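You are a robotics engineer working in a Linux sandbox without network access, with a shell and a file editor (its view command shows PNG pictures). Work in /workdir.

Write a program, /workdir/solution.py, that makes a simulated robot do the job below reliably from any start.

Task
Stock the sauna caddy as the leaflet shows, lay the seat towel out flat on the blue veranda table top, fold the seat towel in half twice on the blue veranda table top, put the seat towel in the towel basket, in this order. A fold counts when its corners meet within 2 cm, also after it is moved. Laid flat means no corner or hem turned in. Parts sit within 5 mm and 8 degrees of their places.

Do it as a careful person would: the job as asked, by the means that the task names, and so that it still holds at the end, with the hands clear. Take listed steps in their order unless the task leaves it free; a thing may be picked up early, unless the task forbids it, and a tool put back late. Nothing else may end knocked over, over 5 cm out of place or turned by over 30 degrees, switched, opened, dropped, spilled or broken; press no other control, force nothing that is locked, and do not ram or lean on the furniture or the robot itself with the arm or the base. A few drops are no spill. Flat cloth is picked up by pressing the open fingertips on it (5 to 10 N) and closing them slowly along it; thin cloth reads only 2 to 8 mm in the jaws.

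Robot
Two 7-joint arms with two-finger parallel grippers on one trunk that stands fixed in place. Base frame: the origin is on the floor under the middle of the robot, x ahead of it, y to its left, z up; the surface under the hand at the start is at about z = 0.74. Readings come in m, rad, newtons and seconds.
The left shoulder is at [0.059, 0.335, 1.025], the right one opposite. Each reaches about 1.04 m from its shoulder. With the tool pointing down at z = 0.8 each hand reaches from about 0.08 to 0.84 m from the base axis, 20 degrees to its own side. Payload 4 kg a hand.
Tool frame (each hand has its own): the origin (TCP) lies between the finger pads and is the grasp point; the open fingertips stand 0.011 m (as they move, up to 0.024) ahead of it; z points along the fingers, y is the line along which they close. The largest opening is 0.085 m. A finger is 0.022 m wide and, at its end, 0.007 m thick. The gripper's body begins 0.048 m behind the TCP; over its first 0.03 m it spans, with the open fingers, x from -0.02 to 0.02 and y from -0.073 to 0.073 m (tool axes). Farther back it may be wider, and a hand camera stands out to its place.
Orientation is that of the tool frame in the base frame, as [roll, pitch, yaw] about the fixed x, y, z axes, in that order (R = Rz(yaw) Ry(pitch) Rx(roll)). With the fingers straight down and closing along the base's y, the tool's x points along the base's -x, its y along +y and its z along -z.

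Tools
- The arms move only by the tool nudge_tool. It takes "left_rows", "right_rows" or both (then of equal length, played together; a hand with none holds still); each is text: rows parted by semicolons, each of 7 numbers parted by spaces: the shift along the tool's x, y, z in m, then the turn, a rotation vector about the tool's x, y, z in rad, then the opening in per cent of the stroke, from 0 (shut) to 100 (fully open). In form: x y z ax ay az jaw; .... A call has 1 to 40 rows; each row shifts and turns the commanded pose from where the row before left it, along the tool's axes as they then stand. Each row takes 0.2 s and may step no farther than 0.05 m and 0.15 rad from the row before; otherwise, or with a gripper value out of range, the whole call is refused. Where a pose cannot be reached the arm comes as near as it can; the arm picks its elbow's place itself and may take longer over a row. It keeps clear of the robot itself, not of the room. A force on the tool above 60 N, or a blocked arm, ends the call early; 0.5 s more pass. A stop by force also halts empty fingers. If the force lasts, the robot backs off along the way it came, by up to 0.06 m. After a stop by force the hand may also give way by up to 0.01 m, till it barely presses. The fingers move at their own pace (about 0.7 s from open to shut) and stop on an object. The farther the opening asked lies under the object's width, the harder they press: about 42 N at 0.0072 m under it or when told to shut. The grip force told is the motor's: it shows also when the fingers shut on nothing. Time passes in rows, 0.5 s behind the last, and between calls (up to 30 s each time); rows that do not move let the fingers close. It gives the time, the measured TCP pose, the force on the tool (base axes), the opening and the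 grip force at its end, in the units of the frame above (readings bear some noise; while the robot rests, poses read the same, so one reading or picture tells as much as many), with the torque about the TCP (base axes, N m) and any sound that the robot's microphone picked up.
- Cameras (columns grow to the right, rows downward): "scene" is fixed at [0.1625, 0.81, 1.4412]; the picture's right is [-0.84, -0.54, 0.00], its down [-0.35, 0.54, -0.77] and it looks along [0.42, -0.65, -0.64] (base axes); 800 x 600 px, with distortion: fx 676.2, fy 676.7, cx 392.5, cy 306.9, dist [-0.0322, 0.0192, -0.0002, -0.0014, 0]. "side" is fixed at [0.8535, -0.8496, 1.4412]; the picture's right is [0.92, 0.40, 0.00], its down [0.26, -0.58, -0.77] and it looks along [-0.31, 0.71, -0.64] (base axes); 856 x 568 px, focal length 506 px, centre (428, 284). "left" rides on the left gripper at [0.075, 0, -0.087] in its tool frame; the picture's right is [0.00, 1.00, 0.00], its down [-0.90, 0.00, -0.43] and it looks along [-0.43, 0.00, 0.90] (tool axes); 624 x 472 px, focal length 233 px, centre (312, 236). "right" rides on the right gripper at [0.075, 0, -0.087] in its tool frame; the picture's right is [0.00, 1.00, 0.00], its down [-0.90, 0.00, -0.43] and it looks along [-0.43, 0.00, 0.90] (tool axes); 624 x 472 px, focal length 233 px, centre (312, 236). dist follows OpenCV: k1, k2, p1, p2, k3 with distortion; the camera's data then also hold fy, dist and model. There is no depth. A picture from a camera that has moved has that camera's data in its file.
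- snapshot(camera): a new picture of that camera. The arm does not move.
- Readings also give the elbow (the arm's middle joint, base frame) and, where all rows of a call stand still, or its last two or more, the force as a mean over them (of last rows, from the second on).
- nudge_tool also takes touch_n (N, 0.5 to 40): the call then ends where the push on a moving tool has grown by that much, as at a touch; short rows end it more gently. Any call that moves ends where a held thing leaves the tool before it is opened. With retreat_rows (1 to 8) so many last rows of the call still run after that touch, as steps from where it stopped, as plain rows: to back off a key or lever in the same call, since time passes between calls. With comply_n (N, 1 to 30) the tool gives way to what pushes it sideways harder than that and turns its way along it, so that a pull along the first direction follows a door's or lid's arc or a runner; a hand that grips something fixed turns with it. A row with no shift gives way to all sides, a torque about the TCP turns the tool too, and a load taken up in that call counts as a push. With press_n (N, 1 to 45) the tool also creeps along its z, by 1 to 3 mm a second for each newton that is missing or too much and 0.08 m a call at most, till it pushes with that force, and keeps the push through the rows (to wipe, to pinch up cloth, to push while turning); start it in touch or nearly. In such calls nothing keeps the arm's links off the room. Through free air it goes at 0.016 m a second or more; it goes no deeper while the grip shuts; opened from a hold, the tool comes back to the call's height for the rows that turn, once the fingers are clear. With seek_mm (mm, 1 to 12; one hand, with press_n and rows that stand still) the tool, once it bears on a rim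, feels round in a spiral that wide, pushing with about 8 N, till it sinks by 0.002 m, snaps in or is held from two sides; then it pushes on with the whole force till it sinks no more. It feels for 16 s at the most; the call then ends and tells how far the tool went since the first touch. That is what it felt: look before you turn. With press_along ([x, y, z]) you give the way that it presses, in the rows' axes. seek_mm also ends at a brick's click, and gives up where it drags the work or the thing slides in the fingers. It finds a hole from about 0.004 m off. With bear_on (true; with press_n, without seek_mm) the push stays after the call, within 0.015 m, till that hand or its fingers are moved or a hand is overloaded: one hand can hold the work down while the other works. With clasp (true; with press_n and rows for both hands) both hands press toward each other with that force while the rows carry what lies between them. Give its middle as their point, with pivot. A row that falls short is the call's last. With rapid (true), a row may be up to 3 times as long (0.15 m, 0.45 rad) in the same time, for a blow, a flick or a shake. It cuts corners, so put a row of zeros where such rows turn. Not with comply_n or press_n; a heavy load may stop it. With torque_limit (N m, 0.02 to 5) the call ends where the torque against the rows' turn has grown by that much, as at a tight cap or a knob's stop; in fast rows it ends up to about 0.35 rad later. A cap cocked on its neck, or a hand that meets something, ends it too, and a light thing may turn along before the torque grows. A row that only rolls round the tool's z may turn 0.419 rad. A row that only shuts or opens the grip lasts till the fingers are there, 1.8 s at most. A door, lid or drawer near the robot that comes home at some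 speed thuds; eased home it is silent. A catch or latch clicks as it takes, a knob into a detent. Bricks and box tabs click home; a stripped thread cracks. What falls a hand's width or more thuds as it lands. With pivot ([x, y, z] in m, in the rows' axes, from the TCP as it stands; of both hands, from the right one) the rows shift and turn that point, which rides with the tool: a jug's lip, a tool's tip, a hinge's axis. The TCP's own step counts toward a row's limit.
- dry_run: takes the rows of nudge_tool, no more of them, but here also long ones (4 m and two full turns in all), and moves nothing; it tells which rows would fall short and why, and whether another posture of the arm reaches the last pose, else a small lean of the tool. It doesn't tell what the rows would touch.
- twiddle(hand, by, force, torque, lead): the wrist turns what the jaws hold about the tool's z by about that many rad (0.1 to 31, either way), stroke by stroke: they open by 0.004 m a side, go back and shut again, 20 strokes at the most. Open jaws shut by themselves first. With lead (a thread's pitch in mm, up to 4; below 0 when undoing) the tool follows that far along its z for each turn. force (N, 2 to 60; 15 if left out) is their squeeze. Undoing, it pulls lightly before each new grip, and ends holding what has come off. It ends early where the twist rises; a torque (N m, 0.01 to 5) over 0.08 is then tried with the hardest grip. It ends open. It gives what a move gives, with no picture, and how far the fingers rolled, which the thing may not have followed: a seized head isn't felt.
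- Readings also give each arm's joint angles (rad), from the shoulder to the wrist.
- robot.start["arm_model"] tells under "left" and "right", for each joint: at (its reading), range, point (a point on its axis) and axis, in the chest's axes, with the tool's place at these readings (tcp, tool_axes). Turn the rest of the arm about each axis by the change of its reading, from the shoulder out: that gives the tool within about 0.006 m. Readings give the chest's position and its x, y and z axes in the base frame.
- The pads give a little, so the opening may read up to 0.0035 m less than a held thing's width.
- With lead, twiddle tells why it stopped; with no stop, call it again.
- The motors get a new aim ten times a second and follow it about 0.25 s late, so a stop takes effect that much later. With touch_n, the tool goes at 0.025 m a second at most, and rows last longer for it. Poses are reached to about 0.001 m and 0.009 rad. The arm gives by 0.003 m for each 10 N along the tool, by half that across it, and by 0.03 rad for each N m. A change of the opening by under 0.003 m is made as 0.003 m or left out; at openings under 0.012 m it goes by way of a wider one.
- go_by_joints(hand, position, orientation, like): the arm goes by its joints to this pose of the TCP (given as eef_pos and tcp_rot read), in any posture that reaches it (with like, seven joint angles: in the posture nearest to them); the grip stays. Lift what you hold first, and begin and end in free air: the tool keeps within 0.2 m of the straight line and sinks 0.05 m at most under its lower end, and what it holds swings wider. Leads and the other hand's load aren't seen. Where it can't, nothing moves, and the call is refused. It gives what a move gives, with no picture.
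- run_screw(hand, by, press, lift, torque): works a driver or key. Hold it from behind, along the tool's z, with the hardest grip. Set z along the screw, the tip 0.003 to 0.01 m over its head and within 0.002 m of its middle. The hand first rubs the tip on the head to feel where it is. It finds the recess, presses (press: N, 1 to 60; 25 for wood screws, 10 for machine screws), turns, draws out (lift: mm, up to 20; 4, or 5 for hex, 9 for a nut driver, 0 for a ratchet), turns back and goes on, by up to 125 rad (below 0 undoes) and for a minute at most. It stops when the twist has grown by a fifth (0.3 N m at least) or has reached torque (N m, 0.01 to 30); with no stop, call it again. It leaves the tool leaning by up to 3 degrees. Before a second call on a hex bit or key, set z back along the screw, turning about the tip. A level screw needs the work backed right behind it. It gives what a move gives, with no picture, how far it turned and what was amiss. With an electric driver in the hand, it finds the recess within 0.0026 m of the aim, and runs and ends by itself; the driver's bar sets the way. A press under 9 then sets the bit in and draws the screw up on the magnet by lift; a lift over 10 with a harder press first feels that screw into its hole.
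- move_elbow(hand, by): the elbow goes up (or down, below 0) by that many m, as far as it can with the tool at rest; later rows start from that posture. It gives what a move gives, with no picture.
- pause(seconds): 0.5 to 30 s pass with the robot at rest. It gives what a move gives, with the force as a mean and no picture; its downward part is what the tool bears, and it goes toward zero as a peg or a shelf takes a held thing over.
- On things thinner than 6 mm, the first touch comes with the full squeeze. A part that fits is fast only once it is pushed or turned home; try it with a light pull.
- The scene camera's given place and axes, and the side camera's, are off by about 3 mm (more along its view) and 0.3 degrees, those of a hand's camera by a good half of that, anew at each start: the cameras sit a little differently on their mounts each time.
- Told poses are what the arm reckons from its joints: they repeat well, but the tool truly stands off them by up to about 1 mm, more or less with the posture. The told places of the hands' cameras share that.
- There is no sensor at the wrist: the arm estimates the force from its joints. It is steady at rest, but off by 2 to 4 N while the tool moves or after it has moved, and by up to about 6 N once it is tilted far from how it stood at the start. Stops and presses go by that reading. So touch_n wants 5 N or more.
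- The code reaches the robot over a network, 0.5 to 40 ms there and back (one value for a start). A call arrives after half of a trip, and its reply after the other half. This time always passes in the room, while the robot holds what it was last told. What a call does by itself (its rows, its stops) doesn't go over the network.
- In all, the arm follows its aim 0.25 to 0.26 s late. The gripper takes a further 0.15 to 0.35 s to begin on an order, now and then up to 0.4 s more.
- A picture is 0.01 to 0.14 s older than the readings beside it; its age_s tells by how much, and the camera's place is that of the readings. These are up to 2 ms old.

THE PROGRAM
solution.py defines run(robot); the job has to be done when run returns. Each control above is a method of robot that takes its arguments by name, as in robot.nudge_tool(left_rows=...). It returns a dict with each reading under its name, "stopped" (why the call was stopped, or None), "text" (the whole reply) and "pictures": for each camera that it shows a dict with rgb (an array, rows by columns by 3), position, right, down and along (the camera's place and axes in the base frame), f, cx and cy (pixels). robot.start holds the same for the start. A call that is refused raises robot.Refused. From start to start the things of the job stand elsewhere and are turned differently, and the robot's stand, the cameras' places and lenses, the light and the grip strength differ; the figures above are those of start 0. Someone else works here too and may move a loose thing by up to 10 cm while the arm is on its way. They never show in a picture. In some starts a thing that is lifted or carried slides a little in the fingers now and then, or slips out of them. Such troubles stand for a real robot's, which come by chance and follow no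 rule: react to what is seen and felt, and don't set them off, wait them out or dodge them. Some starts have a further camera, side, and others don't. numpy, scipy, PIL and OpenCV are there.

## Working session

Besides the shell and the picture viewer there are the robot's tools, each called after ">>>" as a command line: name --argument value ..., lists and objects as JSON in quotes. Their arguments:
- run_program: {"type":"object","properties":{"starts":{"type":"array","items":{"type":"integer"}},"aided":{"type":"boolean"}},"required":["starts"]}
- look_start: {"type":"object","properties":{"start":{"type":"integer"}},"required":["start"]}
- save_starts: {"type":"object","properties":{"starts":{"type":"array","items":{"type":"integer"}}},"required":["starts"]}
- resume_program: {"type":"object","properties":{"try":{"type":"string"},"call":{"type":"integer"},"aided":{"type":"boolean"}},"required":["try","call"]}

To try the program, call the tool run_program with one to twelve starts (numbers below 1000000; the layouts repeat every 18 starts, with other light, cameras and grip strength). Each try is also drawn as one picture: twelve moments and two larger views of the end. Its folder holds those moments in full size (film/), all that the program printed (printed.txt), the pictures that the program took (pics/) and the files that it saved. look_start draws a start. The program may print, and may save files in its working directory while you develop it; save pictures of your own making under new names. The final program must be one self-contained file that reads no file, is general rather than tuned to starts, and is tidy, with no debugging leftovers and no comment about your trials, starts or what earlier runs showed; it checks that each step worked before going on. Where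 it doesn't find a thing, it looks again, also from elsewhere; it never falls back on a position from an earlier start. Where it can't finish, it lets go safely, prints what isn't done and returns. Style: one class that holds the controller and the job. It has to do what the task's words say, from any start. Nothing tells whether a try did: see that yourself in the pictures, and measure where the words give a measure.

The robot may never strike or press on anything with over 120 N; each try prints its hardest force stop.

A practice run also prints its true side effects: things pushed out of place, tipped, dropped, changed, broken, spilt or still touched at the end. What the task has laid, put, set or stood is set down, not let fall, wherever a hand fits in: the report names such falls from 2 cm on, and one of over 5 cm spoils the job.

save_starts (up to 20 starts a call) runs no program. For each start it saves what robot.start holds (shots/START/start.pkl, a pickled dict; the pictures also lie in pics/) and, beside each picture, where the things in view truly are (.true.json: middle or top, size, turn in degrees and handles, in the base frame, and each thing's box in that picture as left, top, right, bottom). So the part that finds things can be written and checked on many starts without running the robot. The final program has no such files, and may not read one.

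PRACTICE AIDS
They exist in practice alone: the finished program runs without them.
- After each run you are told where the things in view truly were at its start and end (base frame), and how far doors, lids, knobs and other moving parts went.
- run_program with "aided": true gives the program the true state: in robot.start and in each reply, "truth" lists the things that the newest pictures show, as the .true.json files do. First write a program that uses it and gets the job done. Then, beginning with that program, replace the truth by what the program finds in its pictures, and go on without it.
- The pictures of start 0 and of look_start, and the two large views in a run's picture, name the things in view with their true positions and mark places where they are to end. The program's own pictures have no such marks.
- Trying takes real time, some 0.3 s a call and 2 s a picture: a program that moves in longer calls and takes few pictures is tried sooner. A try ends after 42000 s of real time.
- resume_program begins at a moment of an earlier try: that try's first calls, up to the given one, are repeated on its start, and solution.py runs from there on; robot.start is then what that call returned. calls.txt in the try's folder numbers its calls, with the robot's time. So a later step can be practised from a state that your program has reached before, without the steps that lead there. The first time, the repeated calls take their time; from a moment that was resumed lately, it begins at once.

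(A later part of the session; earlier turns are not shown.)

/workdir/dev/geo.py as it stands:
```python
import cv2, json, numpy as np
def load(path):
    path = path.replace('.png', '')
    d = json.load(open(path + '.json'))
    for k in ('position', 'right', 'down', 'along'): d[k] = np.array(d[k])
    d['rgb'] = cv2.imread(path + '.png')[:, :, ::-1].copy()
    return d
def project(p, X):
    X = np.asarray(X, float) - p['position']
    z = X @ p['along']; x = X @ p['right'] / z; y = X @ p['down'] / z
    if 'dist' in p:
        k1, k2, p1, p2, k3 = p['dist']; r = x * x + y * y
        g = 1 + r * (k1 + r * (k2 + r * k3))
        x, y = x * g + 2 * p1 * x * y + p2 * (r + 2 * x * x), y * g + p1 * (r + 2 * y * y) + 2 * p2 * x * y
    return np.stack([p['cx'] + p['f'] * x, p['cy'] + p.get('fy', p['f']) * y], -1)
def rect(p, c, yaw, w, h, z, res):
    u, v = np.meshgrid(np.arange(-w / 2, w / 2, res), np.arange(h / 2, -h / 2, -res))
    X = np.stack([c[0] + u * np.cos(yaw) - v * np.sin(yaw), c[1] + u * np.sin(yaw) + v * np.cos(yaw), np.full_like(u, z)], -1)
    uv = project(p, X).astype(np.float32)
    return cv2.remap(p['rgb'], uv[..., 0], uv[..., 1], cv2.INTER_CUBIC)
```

```bash
cd /workdir; cat dev/core.py
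```

```text
"""Stock the sauna caddy, then spread the seat towel, fold it twice and put it in its basket."""
from collections import namedtuple

import cv2
import numpy as np
from scipy.optimize import least_squares
from scipy.spatial.transform import Rotation

TABLE = 0.74
STROKE = 0.085
UP = np.array([0.0, 0.0, 1.0])
SIDE = {"left": 1.0, "right": -1.0}
SHOULDER = {"left": np.array([0.06, 0.335, 1.025]), "right": np.array([0.06, -0.335, 1.025])}
POSTURE = [-0.2, 0.35, -0.5, 1.45, 0.2, 1.4, 2.4]

# A hand's pose. At yaw 0 the fingers close along y and the camera is on the robot's side;
# pitch leans the fingers away from the camera, roll leans them to the left.
Pose = namedtuple("Pose", "x y z yaw pitch roll gap", defaults=(0.0, 0.0, STROKE))

# A round part: its outline as (radius, height) from the foot up, the colour of each stretch of the
# outline and of the top, the height of the fingertips on it, and its hole in the caddy's axes.
Part = namedtuple("Part", "name outline colours tips hole")
CAN = ((0.024, 0), (0.0265, 0.004), (0.0265, 0.083), (0.024, 0.092))
BOTTLE = ((0.017, 0), (0.017, 0.033), (0.017, 0.055), (0.017, 0.063), (0.0105, 0.074), (0.0115, 0.077), (0.0115, 0.09))
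POT = ((0.0205, 0), (0.0205, 0.04), (0.021, 0.041), (0.021, 0.052))
SOAP = ((0.022, 0), (0.023, 0.002), (0.023, 0.034), (0.0215, 0.036))
BRUSH = ((0.0225, 0), (0.0225, 0.015), (0.024, 0.017), (0.024, 0.03), (0.011, 0.037), (0.011, 0.052),
         (0.0155, 0.054), (0.0155, 0.062), (0.012, 0.066))
PARTS = (  # in the leaflet's order
    Part("first can", CAN, (None, "red", None, "metal"), 0.05, (-0.035, 0.12)),
    Part("second can", CAN, (None, "red", None, "metal"), 0.05, (0.035, 0.12)),
    Part("green bottle", BOTTLE, ("green", None, "green", "green", None, "black", "black"), 0.036, (0.035, 0.043)),
    Part("brown bottle", BOTTLE, ("brown", None, "brown", "brown", None, "black", "black"), 0.036, (-0.035, 0.043)),
    Part("balm pot", POT, ("white", None, "blue", "blue"), 0.026, (0.035, -0.034)),
    Part("grey bottle", BOTTLE, ("grey", None, "grey", "grey", None, "black", "black"), 0.036, (-0.035, -0.034)),
    Part("soap", SOAP, (None, "yellow", None, "yellow"), 0.0215, (-0.035, -0.111)),
    Part("brush", BRUSH, (None,) + ("wood",) * 8, 0.0215, (0.035, -0.111)),
)
CADDY_SIZE = (0.144, 0.32)
CADDY_TOP = TABLE + 0.022
CADDY_FLOOR = TABLE + 0.004
HOLE_PLAY = 0.0015
TALLEST = TABLE + 0.096


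def spin(angle):
    """The matrix that turns plane vectors by an angle."""
    c, s = np.cos(angle), np.sin(angle)
    return np.array([[c, -s], [s, c]])


def heading(angle):
    return np.stack([np.cos(angle), np.sin(angle)], -1)


def bearing(vector):
    return np.arctan2(vector[1], vector[0])


def wrap(angle):
    return (angle + np.pi) % (2 * np.pi) - np.pi


def unit(vectors):
    return vectors / np.maximum(np.linalg.norm(vectors, axis=-1, keepdims=True), 1e-12)


def raised(points, z):
    """Plane points as space points at a height."""
    points = np.asarray(points, float)
    return np.concatenate([points, np.broadcast_to(z, points.shape[:-1])[..., None]], -1)


def tool_axes(pose):
    return Rotation.from_euler("ZYX", [pose.yaw, -pose.pitch, pose.roll]).as_matrix() * [-1, 1, -1]


def tip_reach(gap):
    """How far the fingertips stand ahead of the grasp point."""
    return np.sqrt(0.057 ** 2 - (max(gap, 0.0) / 2 - 0.005) ** 2) - 0.0325


def hand_boxes(gap):
    """The hand as boxes (low corner, high corner) in the tool's axes; the first six are the fingers."""
    tip, half = tip_reach(gap), max(gap, 0.0) / 2
    finger = [((-0.011, half, tip - 0.042), (0.011, half + 0.015, tip)),
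              ((-0.02, half + 0.004, tip - 0.062), (0.02, half + 0.034, tip - 0.04)),
              ((-0.02, 0.0, -0.1), (0.02, 0.058 + half / 3, -0.048))]
    mirrored = [((a[0], -b[1], a[2]), (b[0], -a[1], b[2])) for a, b in finger]
    body = [((-0.058, -0.025, -0.12), (0.0, 0.025, -0.079)), ((-0.04, -0.04, -0.2), (0.04, 0.04, -0.098)),
            ((0.066, -0.016, -0.115), (0.102, 0.016, -0.079)), ((0.0, -0.047, -0.175), (0.082, 0.047, -0.132))]
    return np.array(finger + mirrored + body)


def box_points(boxes, spacing):
    """Points that fill boxes, corners included."""
    clouds = []
    for low, high in boxes:
        ticks = [np.linspace(a, b, 2 + int((b - a) / spacing)) for a, b in zip(low, high)]
        clouds.append(np.stack(np.meshgrid(*ticks), -1).reshape(-1, 3))
    return np.vstack(clouds)


def radius(part):
    return max(r for r, _ in part.outline)


def height(part):
    return part.outline[-1][1]


def project(view, points):
    """Pixels (column, row) of space points."""
    local = (points - view["origin"]) @ view["axes"].T
    return view["centre"] + view["f"] * local[..., :2] / np.maximum(local[..., 2:], 1e-3)


def on_plane(view, pixels, z):
    """Where the sight lines through pixels meet a level plane."""
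    rays = raised((np.asarray(pixels, float) - view["centre"]) / view["f"], 1.0) @ view["axes"]
    return (view["origin"] + rays * (z - view["origin"][2]) / rays[..., 2:])[..., :2]


def sample(image, pixels):
    """An image's values at pixels; zero outside it."""
    flat = np.ascontiguousarray(pixels, np.float32).reshape(-1, 2)
    rows = -(-len(flat) // 1024)
    grid = np.resize(flat, (rows, 1024, 2))
    values = cv2.remap(image, grid, None, cv2.INTER_LINEAR, borderMode=cv2.BORDER_CONSTANT)
    return values.reshape(rows * 1024, -1)[:len(flat)].reshape(pixels.shape[:-1] + image.shape[2:])


def plane_grid(low, high, cell):
    """Plane points whose first index runs along x and whose second along y."""
    return np.stack(np.meshgrid(np.arange(low[0], high[0], cell), np.arange(low[1], high[1], cell), indexing="ij"), -1)


def remounted(view, mount):
    """The view with its camera shifted and turned on its mount."""
    told_origin, told_axes = view["told"]
    return dict(view, origin=told_origin + mount[:3] @ told_axes,
                axes=Rotation.from_rotvec(mount[3:]).as_matrix() @ told_axes)


def image_normals(view, points, tangents):
    """Pixels of points on an edge, and the edge's normals in the picture."""
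    pixels = project(view, points)
    along = unit(project(view, points + 1e-4 * tangents) - pixels)
    return pixels, along[:, ::-1] * [-1, 1]


def caddy_edges():
    """Points on the edges of the caddy's top, and tangents that have the wood on their left."""
    points, tangents = [], []
    corners = np.array([(-1, -1), (1, -1), (1, 1), (-1, 1)]) * CADDY_SIZE / 2
    for a, b in zip(corners, np.roll(corners, -1, 0)):
        shares = np.linspace(0.04, 0.96, int(np.linalg.norm(b - a) / 0.008))[:, None]
        points.append(a + shares * (b - a))
        tangents.append(unit(b - a) + 0 * shares)
    angles = np.linspace(0, 2 * np.pi, 24, endpoint=False)
    for part in PARTS:
        points.append(part.hole + (radius(part) + HOLE_PLAY) * heading(angles))
        tangents.append(heading(angles - np.pi / 2))
    return np.vstack(points), np.vstack(tangents)


def placed(frame, points):
    """Points given in the axes of a frame (x, y, yaw), in the base frame."""
    return frame[:2] + np.asarray(points) @ spin(frame[2]).T


def part_contour(part, foot, axis, eye):
    """The edges of a part that show from an eye point: points and tangents."""
    r, h = np.array(part.outline).T
    toward = eye - foot
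    across = toward - axis * (toward @ axis)
    u = unit(across + 1e-9 * np.cross(axis, [0.3, 0.5, 0.8]))
    v = np.cross(axis, u)
    points, tangents = [], []
    angles = np.linspace(0, 2 * np.pi, 40, endpoint=False)[:, None]
    ring, round_ring = np.cos(angles) * u + np.sin(angles) * v, np.cos(angles) * v - np.sin(angles) * u
    slopes = np.arctan2(np.diff(r), np.diff(h))
    for i in range(len(r)):
        if i in (0, len(r) - 1) or slopes[i - 1] - slopes[i] > 0.2:
            points.append(foot + h[i] * axis + r[i] * ring)
            tangents.append(round_ring)
    for i in np.flatnonzero((np.abs(slopes) < 0.05) & (np.diff(h) > 0.005)):
        if np.linalg.norm(across) > r[i]:
            graze = np.arccos(r[i] / np.linalg.norm(across))
            levels = np.arange(h[i] + 0.002, h[i + 1], 0.004)[:, None]
            for angle in (graze, -graze):
                points.append(foot + levels * axis + r[i] * (np.cos(angle) * u + np.sin(angle) * v))
                tangents.append(axis + 0 * levels)
    points, tangents = np.vstack(points), np.vstack(tangents)
    sight = points[:, None] - foot + np.linspace(0.001, 0.1, 50)[:, None] * unit(eye - points)[:, None]
    level = sight @ axis
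    spread = np.linalg.norm(sight - level[..., None] * axis, axis=-1)
    shown = ~np.any(spread < np.interp(level, h, r, left=0, right=0) - 0.0004, axis=1)
    return points[shown], tangents[shown]


def edge_support(view, points, tangents, shifts):
    """How well an outline, moved by each of the shifts, lies on the picture's edges (0 to 1)."""
    _, normals = image_normals(view, points, tangents)
    pixels = project(view, points + shifts[:, None])
    gx, gy = sample(view["gx"], pixels), sample(view["gy"], pixels)
    across = np.linalg.norm(gx * normals[:, :1] + gy * normals[:, 1:], axis=-1)
    along = np.linalg.norm(gx * normals[:, 1:] - gy * normals[:, :1], axis=-1)
    strength = np.maximum(across - along, 0)
    free = sample(view["free"], pixels)
    return (free * strength / (strength + 0.04)).sum(1) / np.maximum(free.sum(1), 0.4 * len(points))


def best_shift(view, points, tangents, directions, span):
    """The shift in two directions, up to a span, that lays an outline best on the edges, and its support."""
    shift = np.zeros(3)
    for reach, cell in ((span, max(span / 12, 0.0008)), (max(span / 10, 0.001), 0.0002)):
        ticks = np.arange(-int(reach / cell), int(reach / cell) + 1) * cell
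        shifts = shift + np.stack(np.meshgrid(ticks, ticks), -1).reshape(-1, 2) @ directions
        support = edge_support(view, points, tangents, shifts)
        shift = shifts[np.argmax(support)]
    return shift, support.max()


class SaunaJob:
    """The controller of both arms and the job that they do."""

    def __init__(self, robot):
        self.robot = robot
        self.state = robot.start
        self.mount = {hand: np.zeros(6) for hand in SIDE}
        self.goal = {hand: Pose(0, 0, 0, 0.0) for hand in SIDE}
        for hand in SIDE:
            self.resync(hand)
        self.caddy = None
        self.leaflet = None
        self.basket = None
        self.loose = {}
        self.stocked = []

    # ---- arms ----

    def tool(self, hand):
        """The measured place and axes of a tool."""
        return (np.array(self.state[hand + "_eef_pos"]),
                Rotation.from_euler("xyz", self.state[hand + "_tcp_rot"]).as_matrix())

    def width(self, hand):
        return self.state[hand + "_gripper_width"]

    def resync(self, hand):
        """Take the measured pose as the hand's goal."""
        place, axes = self.tool(hand)
        yaw, pitch, roll = Rotation.from_matrix(axes * [-1, 1, -1]).as_euler("ZYX")
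        old = self.goal[hand]
        self.goal[hand] = Pose(*place, old.yaw + wrap(yaw - old.yaw), -pitch, roll, old.gap)

    def move(self, paths, pace=0.045, rest=0, **options):
        """Lead each hand of `paths` through its list of poses. Returns whether nothing stopped them."""
        rows = {hand: [] for hand in paths}
        at = {hand: self.tool(hand) for hand in paths}
        for leg in zip(*paths.values()):
            ends = dict(zip(paths, leg))
            count = max(int(np.ceil(max(np.linalg.norm(end[:3] - at[hand][0]) / pace,
                                        np.linalg.norm(np.subtract(end, self.goal[hand])[3:6]) / 0.12, 1)))
                        for hand, end in ends.items())
            for hand, end in ends.items():
                begin = np.array(self.goal[hand])
                begin[:3] = at[hand][0]
                for share in np.arange(1, count + 1) / count:
                    pose = Pose(*(begin + share * (end - begin)))
                    place, axes = at[hand]
                    at[hand] = np.array(pose[:3]), tool_axes(pose)
                    step = np.r_[(at[hand][0] - place) @ axes, Rotation.from_matrix(axes.T @ at[hand][1]).as_rotvec()]
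                    rows[hand].append((step, end.gap))
                self.goal[hand] = end
        for hand in paths:
            rows[hand] += [(np.zeros(6), self.goal[hand].gap)] * rest
        for first in range(0, len(rows[hand]), 40):
            texts = {hand + "_rows": "; ".join(" ".join(f"{v:.5f}" for v in step) + f" {100 * np.clip(gap / STROKE, 0, 1):.1f}"
                                               for step, gap in rows[hand][first:first + 40]) for hand in paths}
            self.state = self.robot.nudge_tool(**texts, **options)
            if self.state["stopped"]:
                break
        for hand in paths:
            place, axes = self.tool(hand)
            if (self.state["stopped"] or np.linalg.norm(place - at[hand][0]) > 0.01
                    or Rotation.from_matrix(axes.T @ at[hand][1]).magnitude() > 0.025):
                self.resync(hand)
        return not self.state["stopped"]

    def go(self, hand, *poses, **options):
        return self.move({hand: poses}, **options)

    def set_gap(self, hand, gap, rest=1):
        """Move only the fingers."""
        self.goal[hand] = self.goal[hand]._replace(gap=gap)
        row = f"0 0 0 0 0 0 {100 * np.clip(gap / STROKE, 0, 1):.1f}"
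        self.state = self.robot.nudge_tool(**{hand + "_rows": "; ".join([row] * (1 + rest))})

    def wrist_yaw(self, hand, place, yaw):
        """The turn equal to yaw that the wrist can reach at a place, and how far it is from the wrist's ends."""
        azimuth = bearing(np.subtract(place[:2], SHOULDER[hand][:2]))
        wound = (SIDE[hand] * (yaw - azimuth) + 0.3) % (2 * np.pi) - 0.3
        return azimuth + SIDE[hand] * wound, min(wound - 0.12, 5.45 - wound)

    def spare_reach(self, hand, pose):
        """How much farther the arm could stretch at a pose."""
        wrist = pose[:3] - 0.31 * tool_axes(pose)[:, 2]
        return 0.728 - np.linalg.norm(wrist - SHOULDER[hand])

    def park_pose(self, hand):
        return Pose(0.4, 0.3 * SIDE[hand], 1.12, 0.2 * SIDE[hand], gap=self.goal[hand].gap)

    def home(self, hand):
        """Go to the parking place in the usual posture."""
        pose = self.park_pose(hand)
        if self.goal[hand].z < 1.05:
            self.go(hand, self.goal[hand]._replace(z=1.05))
        self.state = self.robot.go_by_joints(hand=hand, position=list(pose[:3]), like=POSTURE,
                                             orientation=Rotation.from_matrix(tool_axes(pose)).as_euler("xyz").tolist())
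        self.goal[hand] = pose
        self.resync(hand)

    # ---- pictures ----

    def look(self, hand):
        """A picture from a hand's camera, with its gradients and a mask of what the fingers leave free."""
        picture = self.robot.snapshot(camera=hand)["pictures"][hand]
        return self.make_view(hand, picture, self.tool(hand), self.width(hand))

    def make_view(self, hand, picture, tool, gap):
        rgb = np.asarray(picture["rgb"], np.float32) / 255
        told = np.array(picture["position"]), np.array([picture[key] for key in ("right", "down", "along")])
        view = remounted(dict(hand=hand, rgb=rgb, told=told, f=picture["f"], tool=tool,
                              centre=np.array([picture["cx"], picture["cy"]]) - 0.5), self.mount[hand])
        soft = cv2.GaussianBlur(np.sqrt(rgb), (0, 0), 0.7)
        view["gx"], view["gy"] = (cv2.Sobel(soft, cv2.CV_32F, *order) / 8 for order in ((1, 0), (0, 1)))
        free = np.ones(rgb.shape[:2], np.float32)
        for box in hand_boxes(gap)[:6]:
            corners = project(view, tool[0] + box_points([box], 1.0) @ tool[1].T)
            cv2.fillConvexPoly(free, cv2.convexHull(corners.astype(np.int32)), 0)
        view["free"] = cv2.erode(free, np.ones((9, 9), np.uint8), borderType=cv2.BORDER_CONSTANT, borderValue=0)
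        return view

    # ---- the caddy ----

    def spot_caddy(self, view):
        """The caddy's frame by a match of its light top and dark holes, and how good the match is."""
        cell = 0.004
        grid = plane_grid(view["origin"][:2] - 0.6, view["origin"][:2] + 0.6, cell)
        pixels = project(view, raised(grid, CADDY_TOP))
        red = np.sqrt(cv2.GaussianBlur(view["rgb"][..., 0], (0, 0), 1.0))
        free = sample(view["free"], pixels)
        image = free * sample(red, pixels) + (1 - free) * 0.6
        patch = plane_grid((-0.184, -0.184), (0.186, 0.186), cell)
        best = (-1.0, None)
        for yaw in np.arange(0, 2 * np.pi, np.pi / 36):
            local = patch @ spin(yaw)
            outside = (np.abs(local) - np.array(CADDY_SIZE) / 2).max(-1)
            wood = outside < 0
            for part in PARTS:
                wood &= np.linalg.norm(local - part.hole, axis=-1) > radius(part) + HOLE_PLAY
            counted = (outside < 0.012).astype(np.float32)
            stencil = counted * (wood - wood.sum() / counted.sum()).astype(np.float32)
            total, squares = (cv2.filter2D(values, -1, counted) for values in (image, image ** 2))
            spread = np.sqrt(np.maximum(squares - total ** 2 / counted.sum(), 0) + 0.002 * counted.sum())
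            match = cv2.filter2D(image, -1, stencil) / (spread * np.linalg.norm(stencil))
            peak = np.unravel_index(np.argmax(match), match.shape)
            if match[peak] > best[0]:
                best = match[peak], np.r_[grid[peak], yaw]
        return best[1], best[0]

    def caddy_hits(self, view, frame, reach):
        """Where the caddy's edges show near their expected pixels: indices, pixels and normals."""
        points, tangents = caddy_edges()
        pixels, normals = image_normals(view, raised(placed(frame, points), CADDY_TOP), raised(tangents @ spin(frame[2]).T, 0))
        offsets = np.arange(-reach - 1, reach + 1.01, 0.5)
        lines = pixels[:, None] + offsets[:, None] * normals[:, None]
        profile = sample(cv2.GaussianBlur(view["rgb"][..., 0], (0, 0), 0.6), lines)
        fall = profile[:, :-2] - profile[:, 2:]
        peak = 1 + np.argmax(fall[:, 1:-1], axis=1)
        before, at, after = (fall[np.arange(len(fall)), peak + k] for k in (-1, 0, 1))
        offset = offsets[peak + 1] + 0.25 * np.clip((after - before) / np.maximum(2 * at - before - after, 1e-6), -1, 1)
        clear = sample(view["free"], lines).min(1) > 0.5
        found = np.flatnonzero(clear & (at > 0.02) & (at >= before) & (at >= after))
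        return found, (pixels + offset[:, None] * normals)[found], normals[found], clear.sum()

    def fit_caddy(self, views, frame, reaches=(5, 2.5, 1.5), calibrate=False):
        """Fit the caddy's frame to its edges, and the camera's mount too if asked. Returns frame and support."""
        hand, points = views[0]["hand"], caddy_edges()[0]
        values = np.r_[frame, 0.0, self.mount[hand]]
        free = 10 if calibrate else 4
        doubt = np.r_[0.02, 0.02, 0.2, 0.3, 0.002, 0.002, 0.004, [0.004] * 3]
        expected = np.r_[frame, np.zeros(7)]

        def misses(trial, hits):
            trial = np.r_[trial, values[free:]]
            rims = raised(placed(trial, points), CADDY_TOP)
            gaps = [((project(remounted(view, trial[4:]), rims[found]) - pixels) * normals).sum(1) + trial[3]
                    for view, (found, pixels, normals, _) in zip(views, hits)]
            return np.concatenate(gaps + [0.3 * ((trial - expected) / doubt)[:free]])

        for reach in reaches:
            hits = [self.caddy_hits(remounted(view, values[4:]), values, reach) for view in views]
            fit = least_squares(misses, values[:free], args=(hits,), loss="cauchy", f_scale=reach / 4,
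                                x_scale=doubt[:free], max_nfev=15)
            values[:free] = fit.x
        support = np.sum(np.abs(fit.fun[:-free]) < 0.7) / max(sum(hit[3] for hit in hits), 60)
        if calibrate and support > 0.6:
            self.mount[hand] = values[4:]
        return values[:3], support

    def find_caddy(self, view):
        """The caddy's frame in a picture, tried both ways round, and its support."""
        frame = self.spot_caddy(view)[0]
        flipped = np.r_[placed(frame, (0, 0.009)), frame[2] + np.pi]
        return max((self.fit_caddy([view], guess) for guess in (frame, flipped)), key=lambda fit: fit[1])

    def calibrate(self):
        """See the caddy from three sides, to learn its place and how the left camera truly sits."""
        views = []
        base = self.wrist_yaw("left", self.caddy, bearing(self.caddy[:2] - SHOULDER["left"][:2]) + 0.25)[0]
        for turn, z in ((0.0, 0.97), (1.5, 0.92), (3.0, 0.95)):
            self.go("left", Pose(*self.caddy[:2], z, base + turn), rest=2)
            views.append(self.look("left"))
        self.caddy, support = self.fit_caddy(views, self.caddy, (8, 4, 2, 1.5), calibrate=True)
        return support

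    # ---- picking and placing ----

    def obstacles(self, spared):
        """All but one part, as upright posts: rows of x, y, radius, top."""
        posts = [(*place, radius(part), TABLE + height(part)) for part, place in self.loose.items() if part != spared]
        posts += [(*placed(self.caddy, part.hole), radius(part), CADDY_FLOOR + height(part))
                  for part in self.stocked if part != spared]
        if self.leaflet is not None:
            face = plane_grid((0.0, -0.21), (0.181, 0.211), 0.015).reshape(-1, 2)
            posts += list(np.c_[placed(self.leaflet, face), np.full(len(face), 0.01), TABLE + 0.015 + 1.45 * face[:, 0]])
        return np.array(posts).reshape(-1, 4)

    def clearance(self, pose, cloud, posts):
        """The least distance between a hand's points at a pose and the posts."""
        points = pose[:3] + cloud @ tool_axes(pose).T
        beside = np.linalg.norm(points[:, None, :2] - posts[:, :2], axis=-1) - posts[:, 2]
        return np.maximum(beside, points[:, None, 2] - posts[:, 3]).min(initial=1.0)

    def plan_grip(self, part, foot, pitches, play):
        """The pose in which the left hand best holds a part that stands at a place."""
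        gap = 2 * radius(part) + 2 * play
        cloud = np.vstack([box_points(hand_boxes(gap)[:6], 0.012), box_points(hand_boxes(gap)[6:], 0.025)])
        posts = self.obstacles(part)
        posts = posts[np.linalg.norm(posts[:, :2] - foot[:2], axis=1) < 0.2]
        best = (-np.inf, None)
        for pitch in pitches:
            level = foot[2] + part.tips + 0.011 * abs(np.sin(pitch)) + tip_reach(2 * radius(part)) * np.cos(pitch)
            for angle in np.arange(0, 2 * np.pi, np.pi / 24):
                yaw, slack = self.wrist_yaw("left", foot, angle)
                pose = Pose(*foot[:2], level, yaw, pitch, 0.0, gap)
                spare = self.spare_reach("left", pose._replace(z=level + TALLEST + 0.02 - TABLE))
                if slack > 0 and spare > 0:
                    merit = (min(self.clearance(pose, cloud, posts), 0.018) - 0.012 * abs(pitch)
                             - 0.0008 * abs(yaw - self.goal["left"].yaw) - 0.0004 * abs(yaw - 1.5))
                    if merit > best[0]:
                        best = merit, pose
        return best[1]

    def locate_part(self, view, part, foot, span):
        """Refine the foot of an upright part by its edges. Returns foot and support."""
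        shift, support = best_shift(view, *part_contour(part, foot, UP, view["origin"]), np.eye(3)[:2], span)
        return foot + shift, support

    def pick(self, part):
        foot = raised(self.loose[part], TABLE)
        grip = self.plan_grip(part, foot, (0.0, 0.2, -0.2, 0.35, -0.35), 0.008)
        hover = grip._replace(z=TALLEST + 0.045 + 0.04 * abs(grip.pitch))
        now = self.goal["left"]
        self.go("left", now._replace(z=max(now.z, hover.z)), hover, rest=1)
        seen, support = self.locate_part(self.look("left"), part, foot, 0.015)
        self.note("hover", part.name, np.round(grip, 3), np.round((seen - foot) * 1000, 1), round(support, 2))
        if support < 0.3:
            return None
        grip = grip._replace(x=seen[0], y=seen[1])
        self.go("left", grip._replace(z=hover.z - 0.015))
        if not self.go("left", grip, touch_n=8):
            self.go("left", hover)
            return None
        again, support = self.locate_part(self.look("left"), part, seen, 0.008)
        self.note("low", np.round((again - seen) * 1000, 1), round(support, 2), np.round((self.tool("left")[0] - grip[:3]) * 1000, 1))
        self.set_gap("left", 2 * radius(part) - 0.006)
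        self.note("shut", self.width("left"), self.state["left_finger_force"])
        if abs(self.width("left") - 2 * radius(part)) > 0.0045:
            self.set_gap("left", grip.gap)
            self.go("left", hover)
            return None
        return self.goal["left"]

    def held_part(self, view, part, pitch):
        place, axes = view["tool"]
        drop = part.tips + 0.011 * abs(np.sin(pitch)) + tip_reach(2 * radius(part)) * np.cos(pitch)
        foot = place - drop * UP
        shift, support = best_shift(view, *part_contour(part, foot, UP, view["origin"]), axes.T[[0, 2]], 0.012)
        return shift, support

    def stock(self, part, grip):
        hole = raised(placed(self.caddy, part.hole), CADDY_FLOOR)
        seat = self.plan_grip(part, hole, (grip.pitch,), 0.004)._replace(gap=grip.gap)
        lift = TALLEST + 0.015 - TABLE
        self.go("left", grip._replace(z=grip.z + lift))
        shift, support = self.held_part(self.look("left"), part, grip.pitch)
        self.note("lifted", self.width("left"), np.round(shift @ self.tool("left")[1] * 1000, 1), round(support, 2))
        self.go("left", seat._replace(z=grip.z + lift), rest=1)
        view = self.look("left")
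        shift, support = self.held_part(view, part, grip.pitch)
        caddy, fit = self.fit_caddy([view], self.caddy)
        self.note("above", self.width("left"), np.round(shift @ self.tool("left")[1] * 1000, 1), round(support, 2), np.round((caddy - self.caddy) * 1000, 1), round(fit, 2))
        if abs(self.width("left") - 2 * radius(part)) > 0.0045:
            return False
        self.go("left", seat._replace(z=seat.z + 0.03), rest=1)
        view = self.look("left")
        shift, support = self.held_part(view, part, grip.pitch)
        caddy, fit = self.fit_caddy([view], self.caddy, (3, 1.5))
        self.note("over", self.width("left"), np.round(shift @ self.tool("left")[1] * 1000, 1), round(support, 2), np.round((caddy - self.caddy) * 1000, 1), round(fit, 2))
        x, y = placed(caddy, part.hole) - shift[:2]
        seat = seat._replace(x=x, y=y)
        self.go("left", seat._replace(z=seat.z + 0.024), rest=1)
        self.go("left", seat._replace(z=seat.z - 0.004), touch_n=6)
        self.note("down", np.round((self.tool("left")[0] - seat[:3]) * 1000, 1), self.state["left_ft_force"], self.state["stopped"])
        self.look("left")
        self.set_gap("left", 2 * radius(part) + 0.008)
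        self.go("left", self.goal["left"]._replace(z=TALLEST + 0.045 + 0.04 * abs(grip.pitch)))
        seen, support = self.locate_part(self.look("left"), part, hole, 0.008)
        self.note("after", np.round((seen - hole) * 1000, 1), round(support, 2))
        return True


def run(robot):
    pass
```

```bash
cd /workdir; cat dev/devjob.py dev/rd.py dev/mont.py
```

```text
import sys, pickle, time, json, traceback
sys.path.insert(0, '/workdir/dev')
from core import *
import core
np.set_printoptions(suppress=True, linewidth=200, precision=4)
NAMES = {'first can': 'berry cordial can', 'second can': 'berry cordial can', 'green bottle': 'green scent bottle', 'brown bottle': 'brown scent bottle',
         'grey bottle': 'grey scent bottle', 'balm pot': 'foot balm pot', 'soap': 'round yellow soap', 'brush': 'round bath brush'}

class Spy:
    """Logs every call of the robot."""
    def __init__(s, robot):
        s._r = robot; s.start = robot.start; s.Refused = robot.Refused; s.n = 0; s.truth = robot.start.get('truth'); s.t = robot.start.get('t', 0)
        s.f = open('log.txt', 'w', buffering=1); s.t0 = time.time()
    def __getattr__(s, name):
        fn = getattr(s._r, name)
        def call(**kw):
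            r = fn(**kw); s.n += 1
            if r.get('truth') and (name == 'snapshot' or not s.truth): s.truth = r['truth']
            s.t = r.get('t', s.t)
            if r.get('stopped') and 'as much as was asked' not in r['stopped']: print(f'  [{s.n}] STOP', r['stopped'][:200], file=s.f)
            for l in r['text'].split('\n'):
                if name != 'dry_run' and any(k in l for k in ('out of reach', 'sound', 'heard', 'thud', 'click')): print(f'  [{s.n}] !!', l[:200], file=s.f)
            return r
        return call

class Dev(SaunaJob):
    def __init__(s, robot):
        s.views = []
        super().__init__(Spy(robot))
    def note(s, *a):
        print(f'[{s.robot.n} v{len(s.views) - 1} t{s.robot.t:.0f} r{time.time() - s.robot.t0:.0f}]', *a, file=s.robot.f)
    def look(s, hand):
        v = super().look(hand)
        s.views.append(dict(hand=hand, tool=v['tool'], gap=s.width(hand), truth=s.robot.truth, mount=s.mount[hand].copy(), n=s.robot.n, goal=dict(s.goal),
                            tools={h: s.tool(h) for h in SIDE}, by=sys._getframe(1).f_code.co_name))
        v['index'] = len(s.views) - 1
        return v
    def save(s):
        pickle.dump(s.views, open('views.pkl', 'wb'))
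    def things(s, name):
        return [t for t in s.robot.truth if t['name'] == name]
"""reading runs"""
import sys, glob, pickle, os
sys.path.insert(0, '/workdir/dev')
from core import *
import geo
from mont import mont
np.set_printoptions(suppress=True, linewidth=200, precision=4)
class _R: pass
def job(cls=SaunaJob):
    r = _R(); r.start = pickle.load(open('/workdir/shots/0/start.pkl', 'rb')); return cls(r)
class Run:
    def __init__(s, d, cls=SaunaJob):
        s.d = d if os.path.isdir(d) else glob.glob('/workdir/runs/' + d)[0]
        s.meta = pickle.load(open(s.d + '/views.pkl', 'rb'))
        s.files = [f for f in sorted(glob.glob(s.d + '/pics/*.png'), key=lambda f: int(os.path.basename(f).split('_')[0])) if not os.path.basename(f).startswith('000') and ('left' in f[-10:] or 'right' in f[-10:])]
        s.files = s.files[len(s.files) - len(s.meta):]
        s.j = job(cls)
    def view(s, i):
        m = s.meta[i]; s.j.mount[m['hand']] = m['mount']
        v = s.j.make_view(m['hand'], geo.load(s.files[i]), m['tool'], m['gap']); v['meta'] = m
        return v
    def bgr(s, i):
        im = cv2.imread(s.files[i]); cv2.putText(im, f'v{i}', (4, 460), 0, 0.8, (0, 255, 255), 2); return im
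if __name__ == '__main__':
    r = Run(sys.argv[1]); cols = int(sys.argv[2]); w = int(sys.argv[3]); idx = []
    for a in sys.argv[4:]:
        idx += list(range(int(a.split(':')[0]), min(len(r.meta), int(a.split(':')[1])))) if ':' in a else [int(a)]
    mont([r.bgr(i) for i in idx], '/workdir/v/a.png', cols, w, int(w * 472 / 624))
import sys,cv2,numpy as np,os
def mont(files,out,cols=3,w=624,h=472):
    ims=[]
    for f in files:
        im=cv2.imread(f) if isinstance(f,str) else f
        s=min(w/im.shape[1],h/im.shape[0])
        im=cv2.resize(im,None,fx=s,fy=s,interpolation=cv2.INTER_AREA if s<1 else cv2.INTER_CUBIC)
        c=np.zeros((h,w,3),np.uint8); c[:min(h,im.shape[0]),:min(w,im.shape[1])]=im[:h,:w]
        if isinstance(f,str):
            cv2.putText(c,os.path.basename(f)[:-4],(4,14),0,0.5,(0,0,0),3);cv2.putText(c,os.path.basename(f)[:-4],(4,14),0,0.5,(0,255,255),1)
        ims.append(c)
    while len(ims)%cols: ims.append(np.zeros((h,w,3),np.uint8))
    cv2.imwrite(out,np.vstack([np.hstack(ims[i:i+cols]) for i in range(0,len(ims),cols)]))
if __name__=='__main__':
    out,cols,w=sys.argv[1],int(sys.argv[2]),int(sys.argv[3])
    mont(sys.argv[4:],out,cols,w,int(w*472/624))
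```

```bash
cd /workdir; cat runs/006_start1/log.txt | cut -c1-170 | head -90; python3 dev/rd.py 006_start1 4 480 21:27 35:41
```

```text
[3 v-1 t5 r3] [-0.344, 0.082, -0.468, 1.546, 0.035, 1.518, 2.815] [-0.417, 0.096, -0.559, 1.538, 0.052, 1.525, 2.801]
[6 v1 t6 r8] caddy [0.5597 0.3896 5.7896] 1.0
[16 v6 t20 r22] calib 1.0 [0.5616 0.3895 5.788 ] [0.4628 1.028  1.5884 1.3065 2.4622 0.465 ]
[21 v8 t30 r31] hover first can [ 0.466  0.115  0.81  -0.131  0.     0.     0.069] [ 1.  -0.2  0. ] 0.49
[24 v9 t33 r34] low [-0.6  0.4  0. ] 0.57 [-0.3 -0.1 -0.1]
[25 v9 t35 r35] shut 0.0509 18.2
[27 v10 t36 r37] lifted 0.0509 [ 1.2 -0.  -0.2] 0.57
[29 v11 t38 r41] above 0.0509 [ 1. -0. -0.] 0.55 [-0.5  0.5  0.7] 0.87
[31 v12 t40 r43] over 0.0509 [ 1.4 -0.  -0.4] 0.55 [-0.3  0.3  1.2] 0.82
[33 v12 t42 r46] down [ 0.4 -0.1  3.9] [0.6, 0.5, -0.7] stopped in row 1 (left hand): the force on the tool changed by as much as was asked; the commanded pose now lies o
[37 v14 t45 r50] after [1.4 1.2 0. ] 0.48
[39 v15 t48 r53] hover second can [0.605 0.026 0.81  0.524 0.    0.    0.069] [1.  0.2 0. ] 0.5
[42 v16 t52 r57] low [-0.4 -0.2  0. ] 0.57 [ 0.4  0.1 -1. ]
[43 v16 t54 r58] shut 0.0506 18.9
[45 v17 t55 r61] lifted 0.0506 [0.6 0.  0.4] 0.62
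[47 v18 t59 r66] above 0.0506 [-0.8  0.   3. ] 0.53 [-0.1  0.3 -0.6] 0.83
[49 v19 t60 r69] over 0.0506 [0.4 0.  2. ] 0.51 [0.1 0.6 0. ] 0.77
[51 v19 t63 r72] down [0.8 0.4 4.1] [-0.2, 0.7, 0.3] stopped in row 1 (left hand): the force on the tool changed by as much as was asked; the commanded pose now lies on t
[55 v21 t65 r75] after [0.  1.4 0. ] 0.46
[57 v22 t68 r77] hover green bottle [ 0.731  0.097  0.801  2.356 -0.2    0.     0.05 ] [0.6 0.4 0. ] 0.42
[60 v23 t72 r81] low [-0.4  0.6  0. ] 0.36 [ 0.2 -0.7  0.2]
[61 v23 t74 r83] shut 0.0336 18.7
[63 v24 t76 r86] lifted 0.0336 [-2.  0.  1.] 0.38
[65 v25 t80 r91] above 0.0333 [-5.  -0.   8.4] 0.49 [0.1 0.1 0.2] 0.84
[67 v26 t81 r93] over 0.0333 [-4.4  0.   7.6] 0.54 [-0.2  0.3 -0.5] 0.88
[69 v26 t83 r96] down [0.3 0.4 7.1] [1.3, -0.4, -1.3] stopped in row 1 (left hand): the force on the tool changed by as much as was asked; the commanded pose now lies on 
[73 v28 t86 r100] after [0.2 0.  0. ] 0.5
[75 v29 t90 r103] hover brown bottle [ 0.429 -0.008  0.799  1.309  0.     0.     0.05 ] [0.4 0.8 0. ] 0.46
[78 v30 t94 r107] low [0.4 1.2 0. ] 0.41 [-0.3 -0.3 -0. ]
[79 v30 t96 r108] shut 0.0336 20.4
  [80] STOP stopped in row 3 (left hand): the held thing left the tool; the commanded pose is now the measured one
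[81 v31 t97 r110] lifted 0.0275 [-1.2 -0.   9.2] 0.15
[83 v32 t100 r113] above 0.0275 [ 0.2  0.  -1.8] 0.14 [ 0.1  0.1 -0.7] 0.81
[83 v32 t100 r113] FAILED
[89 v34 t111 r122] hover brown bottle [ 0.431 -0.01   0.799  0.262  0.     0.     0.05 ] [0.  0.8 0. ] 0.47
[92 v35 t115 r126] low [1.6 0.4 0. ] 0.38 [ 0.4 -0.1 -0.1]
[93 v35 t117 r128] shut 0.0333 19.2
[95 v36 t118 r131] lifted 0.0333 [-1.6  0.   2.2] 0.37
[97 v37 t123 r137] above 0.0333 [-1.6  0.   0.8] 0.49 [-0.2  0.2 -1. ] 0.75
[99 v38 t124 r139] over 0.0333 [-4.6  0.   2.2] 0.41 [-0.6  0.2 -0.9] 0.68
[101 v38 t126 r142] down [ 0.8 -0.1 17.8] [-0.2, 0.5, -0.1] stopped in row 1 (left hand): the force on the tool changed by as much as was asked; the commanded pose now li
[105 v40 t128 r145] after [-0.8  2.2  0. ] 0.25
  [106] !! heard: thud
[107 v41 t131 r148] hover balm pot [0.36  0.183 0.788 1.833 0.    0.    0.058] [0.  0.4 0. ] 0.48
[110 v42 t135 r152] low [0.4 0.4 0. ] 0.53 [ 1.2 -0.8 -0.1]
[111 v42 t137 r153] shut 0.0403 18.5
[113 v43 t138 r156] lifted 0.0403 [-2.   0.   3.4] 0.57
[115 v44 t140 r159] above 0.0403 [-2.6  0.   4.2] 0.48 [ 0.4 -0.  -1. ] 0.74
[117 v45 t141 r161] over 0.0403 [-2.2 -0.   3.8] 0.67 [-0.1  0.4 -0.6] 0.85
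[119 v45 t144 r163] down [-0.  -0.4  4.6] [0.6, -0.7, 0.2] stopped in row 1 (left hand): the force on the tool changed by as much as was asked; the commanded pose now lie
[123 v47 t146 r167] after [0.4 0.  0. ] 0.58
[125 v48 t149 r169] hover grey bottle [0.512 0.037 0.799 1.833 0.    0.    0.05 ] [-0.2  0.8  0. ] 0.44
[128 v49 t153 r173] low [0.  1.2 0. ] 0.45 [-0.2 -0.5  0.1]
[129 v49 t156 r175] shut 0.0336 22.5
[131 v50 t157 r177] lifted 0.0336 [-3.2 -0.   2.2] 0.49
[133 v51 t160 r181] above 0.0336 [-2.6  0.   0.6] 0.48 [-0.2  0.1 -0.2] 0.76
[135 v52 t161 r182] over 0.0336 [-1.8  0.   0.4] 0.47 [-0.3  0.  -0.4] 0.66
[137 v52 t164 r185] down [-0.5  0.3  4. ] [-1.2, -0.3, 1.0] stopped in row 1 (left hand): the force on the tool changed by as much as was asked; the commanded pose now li
[141 v54 t166 r188] after [-0.8  1.4  0. ] 0.49
[143 v55 t169 r191] hover soap [0.372 0.062 0.783 1.833 0.    0.    0.062] [-0.2  0.6  0. ] 0.68
[146 v56 t174 r195] low [0. 0. 0.] 0.55 [-0.4  0.7 -0.8]
[147 v56 t175 r197] shut 0.0448 18.8
[149 v57 t177 r199] lifted 0.0448 [-1.   0.   2.8] 0.53
[151 v58 t180 r203] above 0.0448 [-1.   0.   2.6] 0.51 [ 0.  -0.1  0.5] 0.69
[153 v59 t181 r205] over 0.0448 [ 0.2 -0.   1.6] 0.58 [-0.2 -0.2 -0.2] 0.69
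[155 v59 t184 r208] down [-0.2 -0.5  4.2] [1.3, 0.5, -0.1] stopped in row 1 (left hand): the force on the tool changed by as much as was asked; the commanded pose now lie
[159 v61 t186 r212] after [-0.6  0.6  0. ] 0.5
[161 v62 t189 r215] hover brush [0.584 0.117 0.783 1.833 0.    0.    0.064] [0.4 0.2 0. ] 0.49
[164 v63 t194 r219] low [0.  0.2 0. ] 0.43 [0.9 0.3 0.1]
[165 v63 t196 r221] shut 0.0467 19.1
[167 v64 t197 r223] lifted 0.0467 [-1.6  0.   2.2] 0.45
[169 v65 t200 r227] above 0.0467 [-1.4 -0.   2. ] 0.44 [ 0.4 -0.4 -0.7] 0.56
[171 v66 t201 r229] over 0.0467 [-1.2 -0.   1.2] 0.44 [ 0.1 -0.2 -1.1] 0.55
[173 v66 t204 r233] down [ 0.4 -0.1  4.3] [1.8, -0.5, 0.1] stopped in row 1 (left hand): the force on the tool changed by as much as was asked; the commanded pose now lie
[177 v68 t206 r236] after [ 0.4 -0.6  0. ] 0.38
[180 v69 t211 r240] end [0.093, 0.129, -0.262, 1.393, 0.059, 1.581, 2.587]
```

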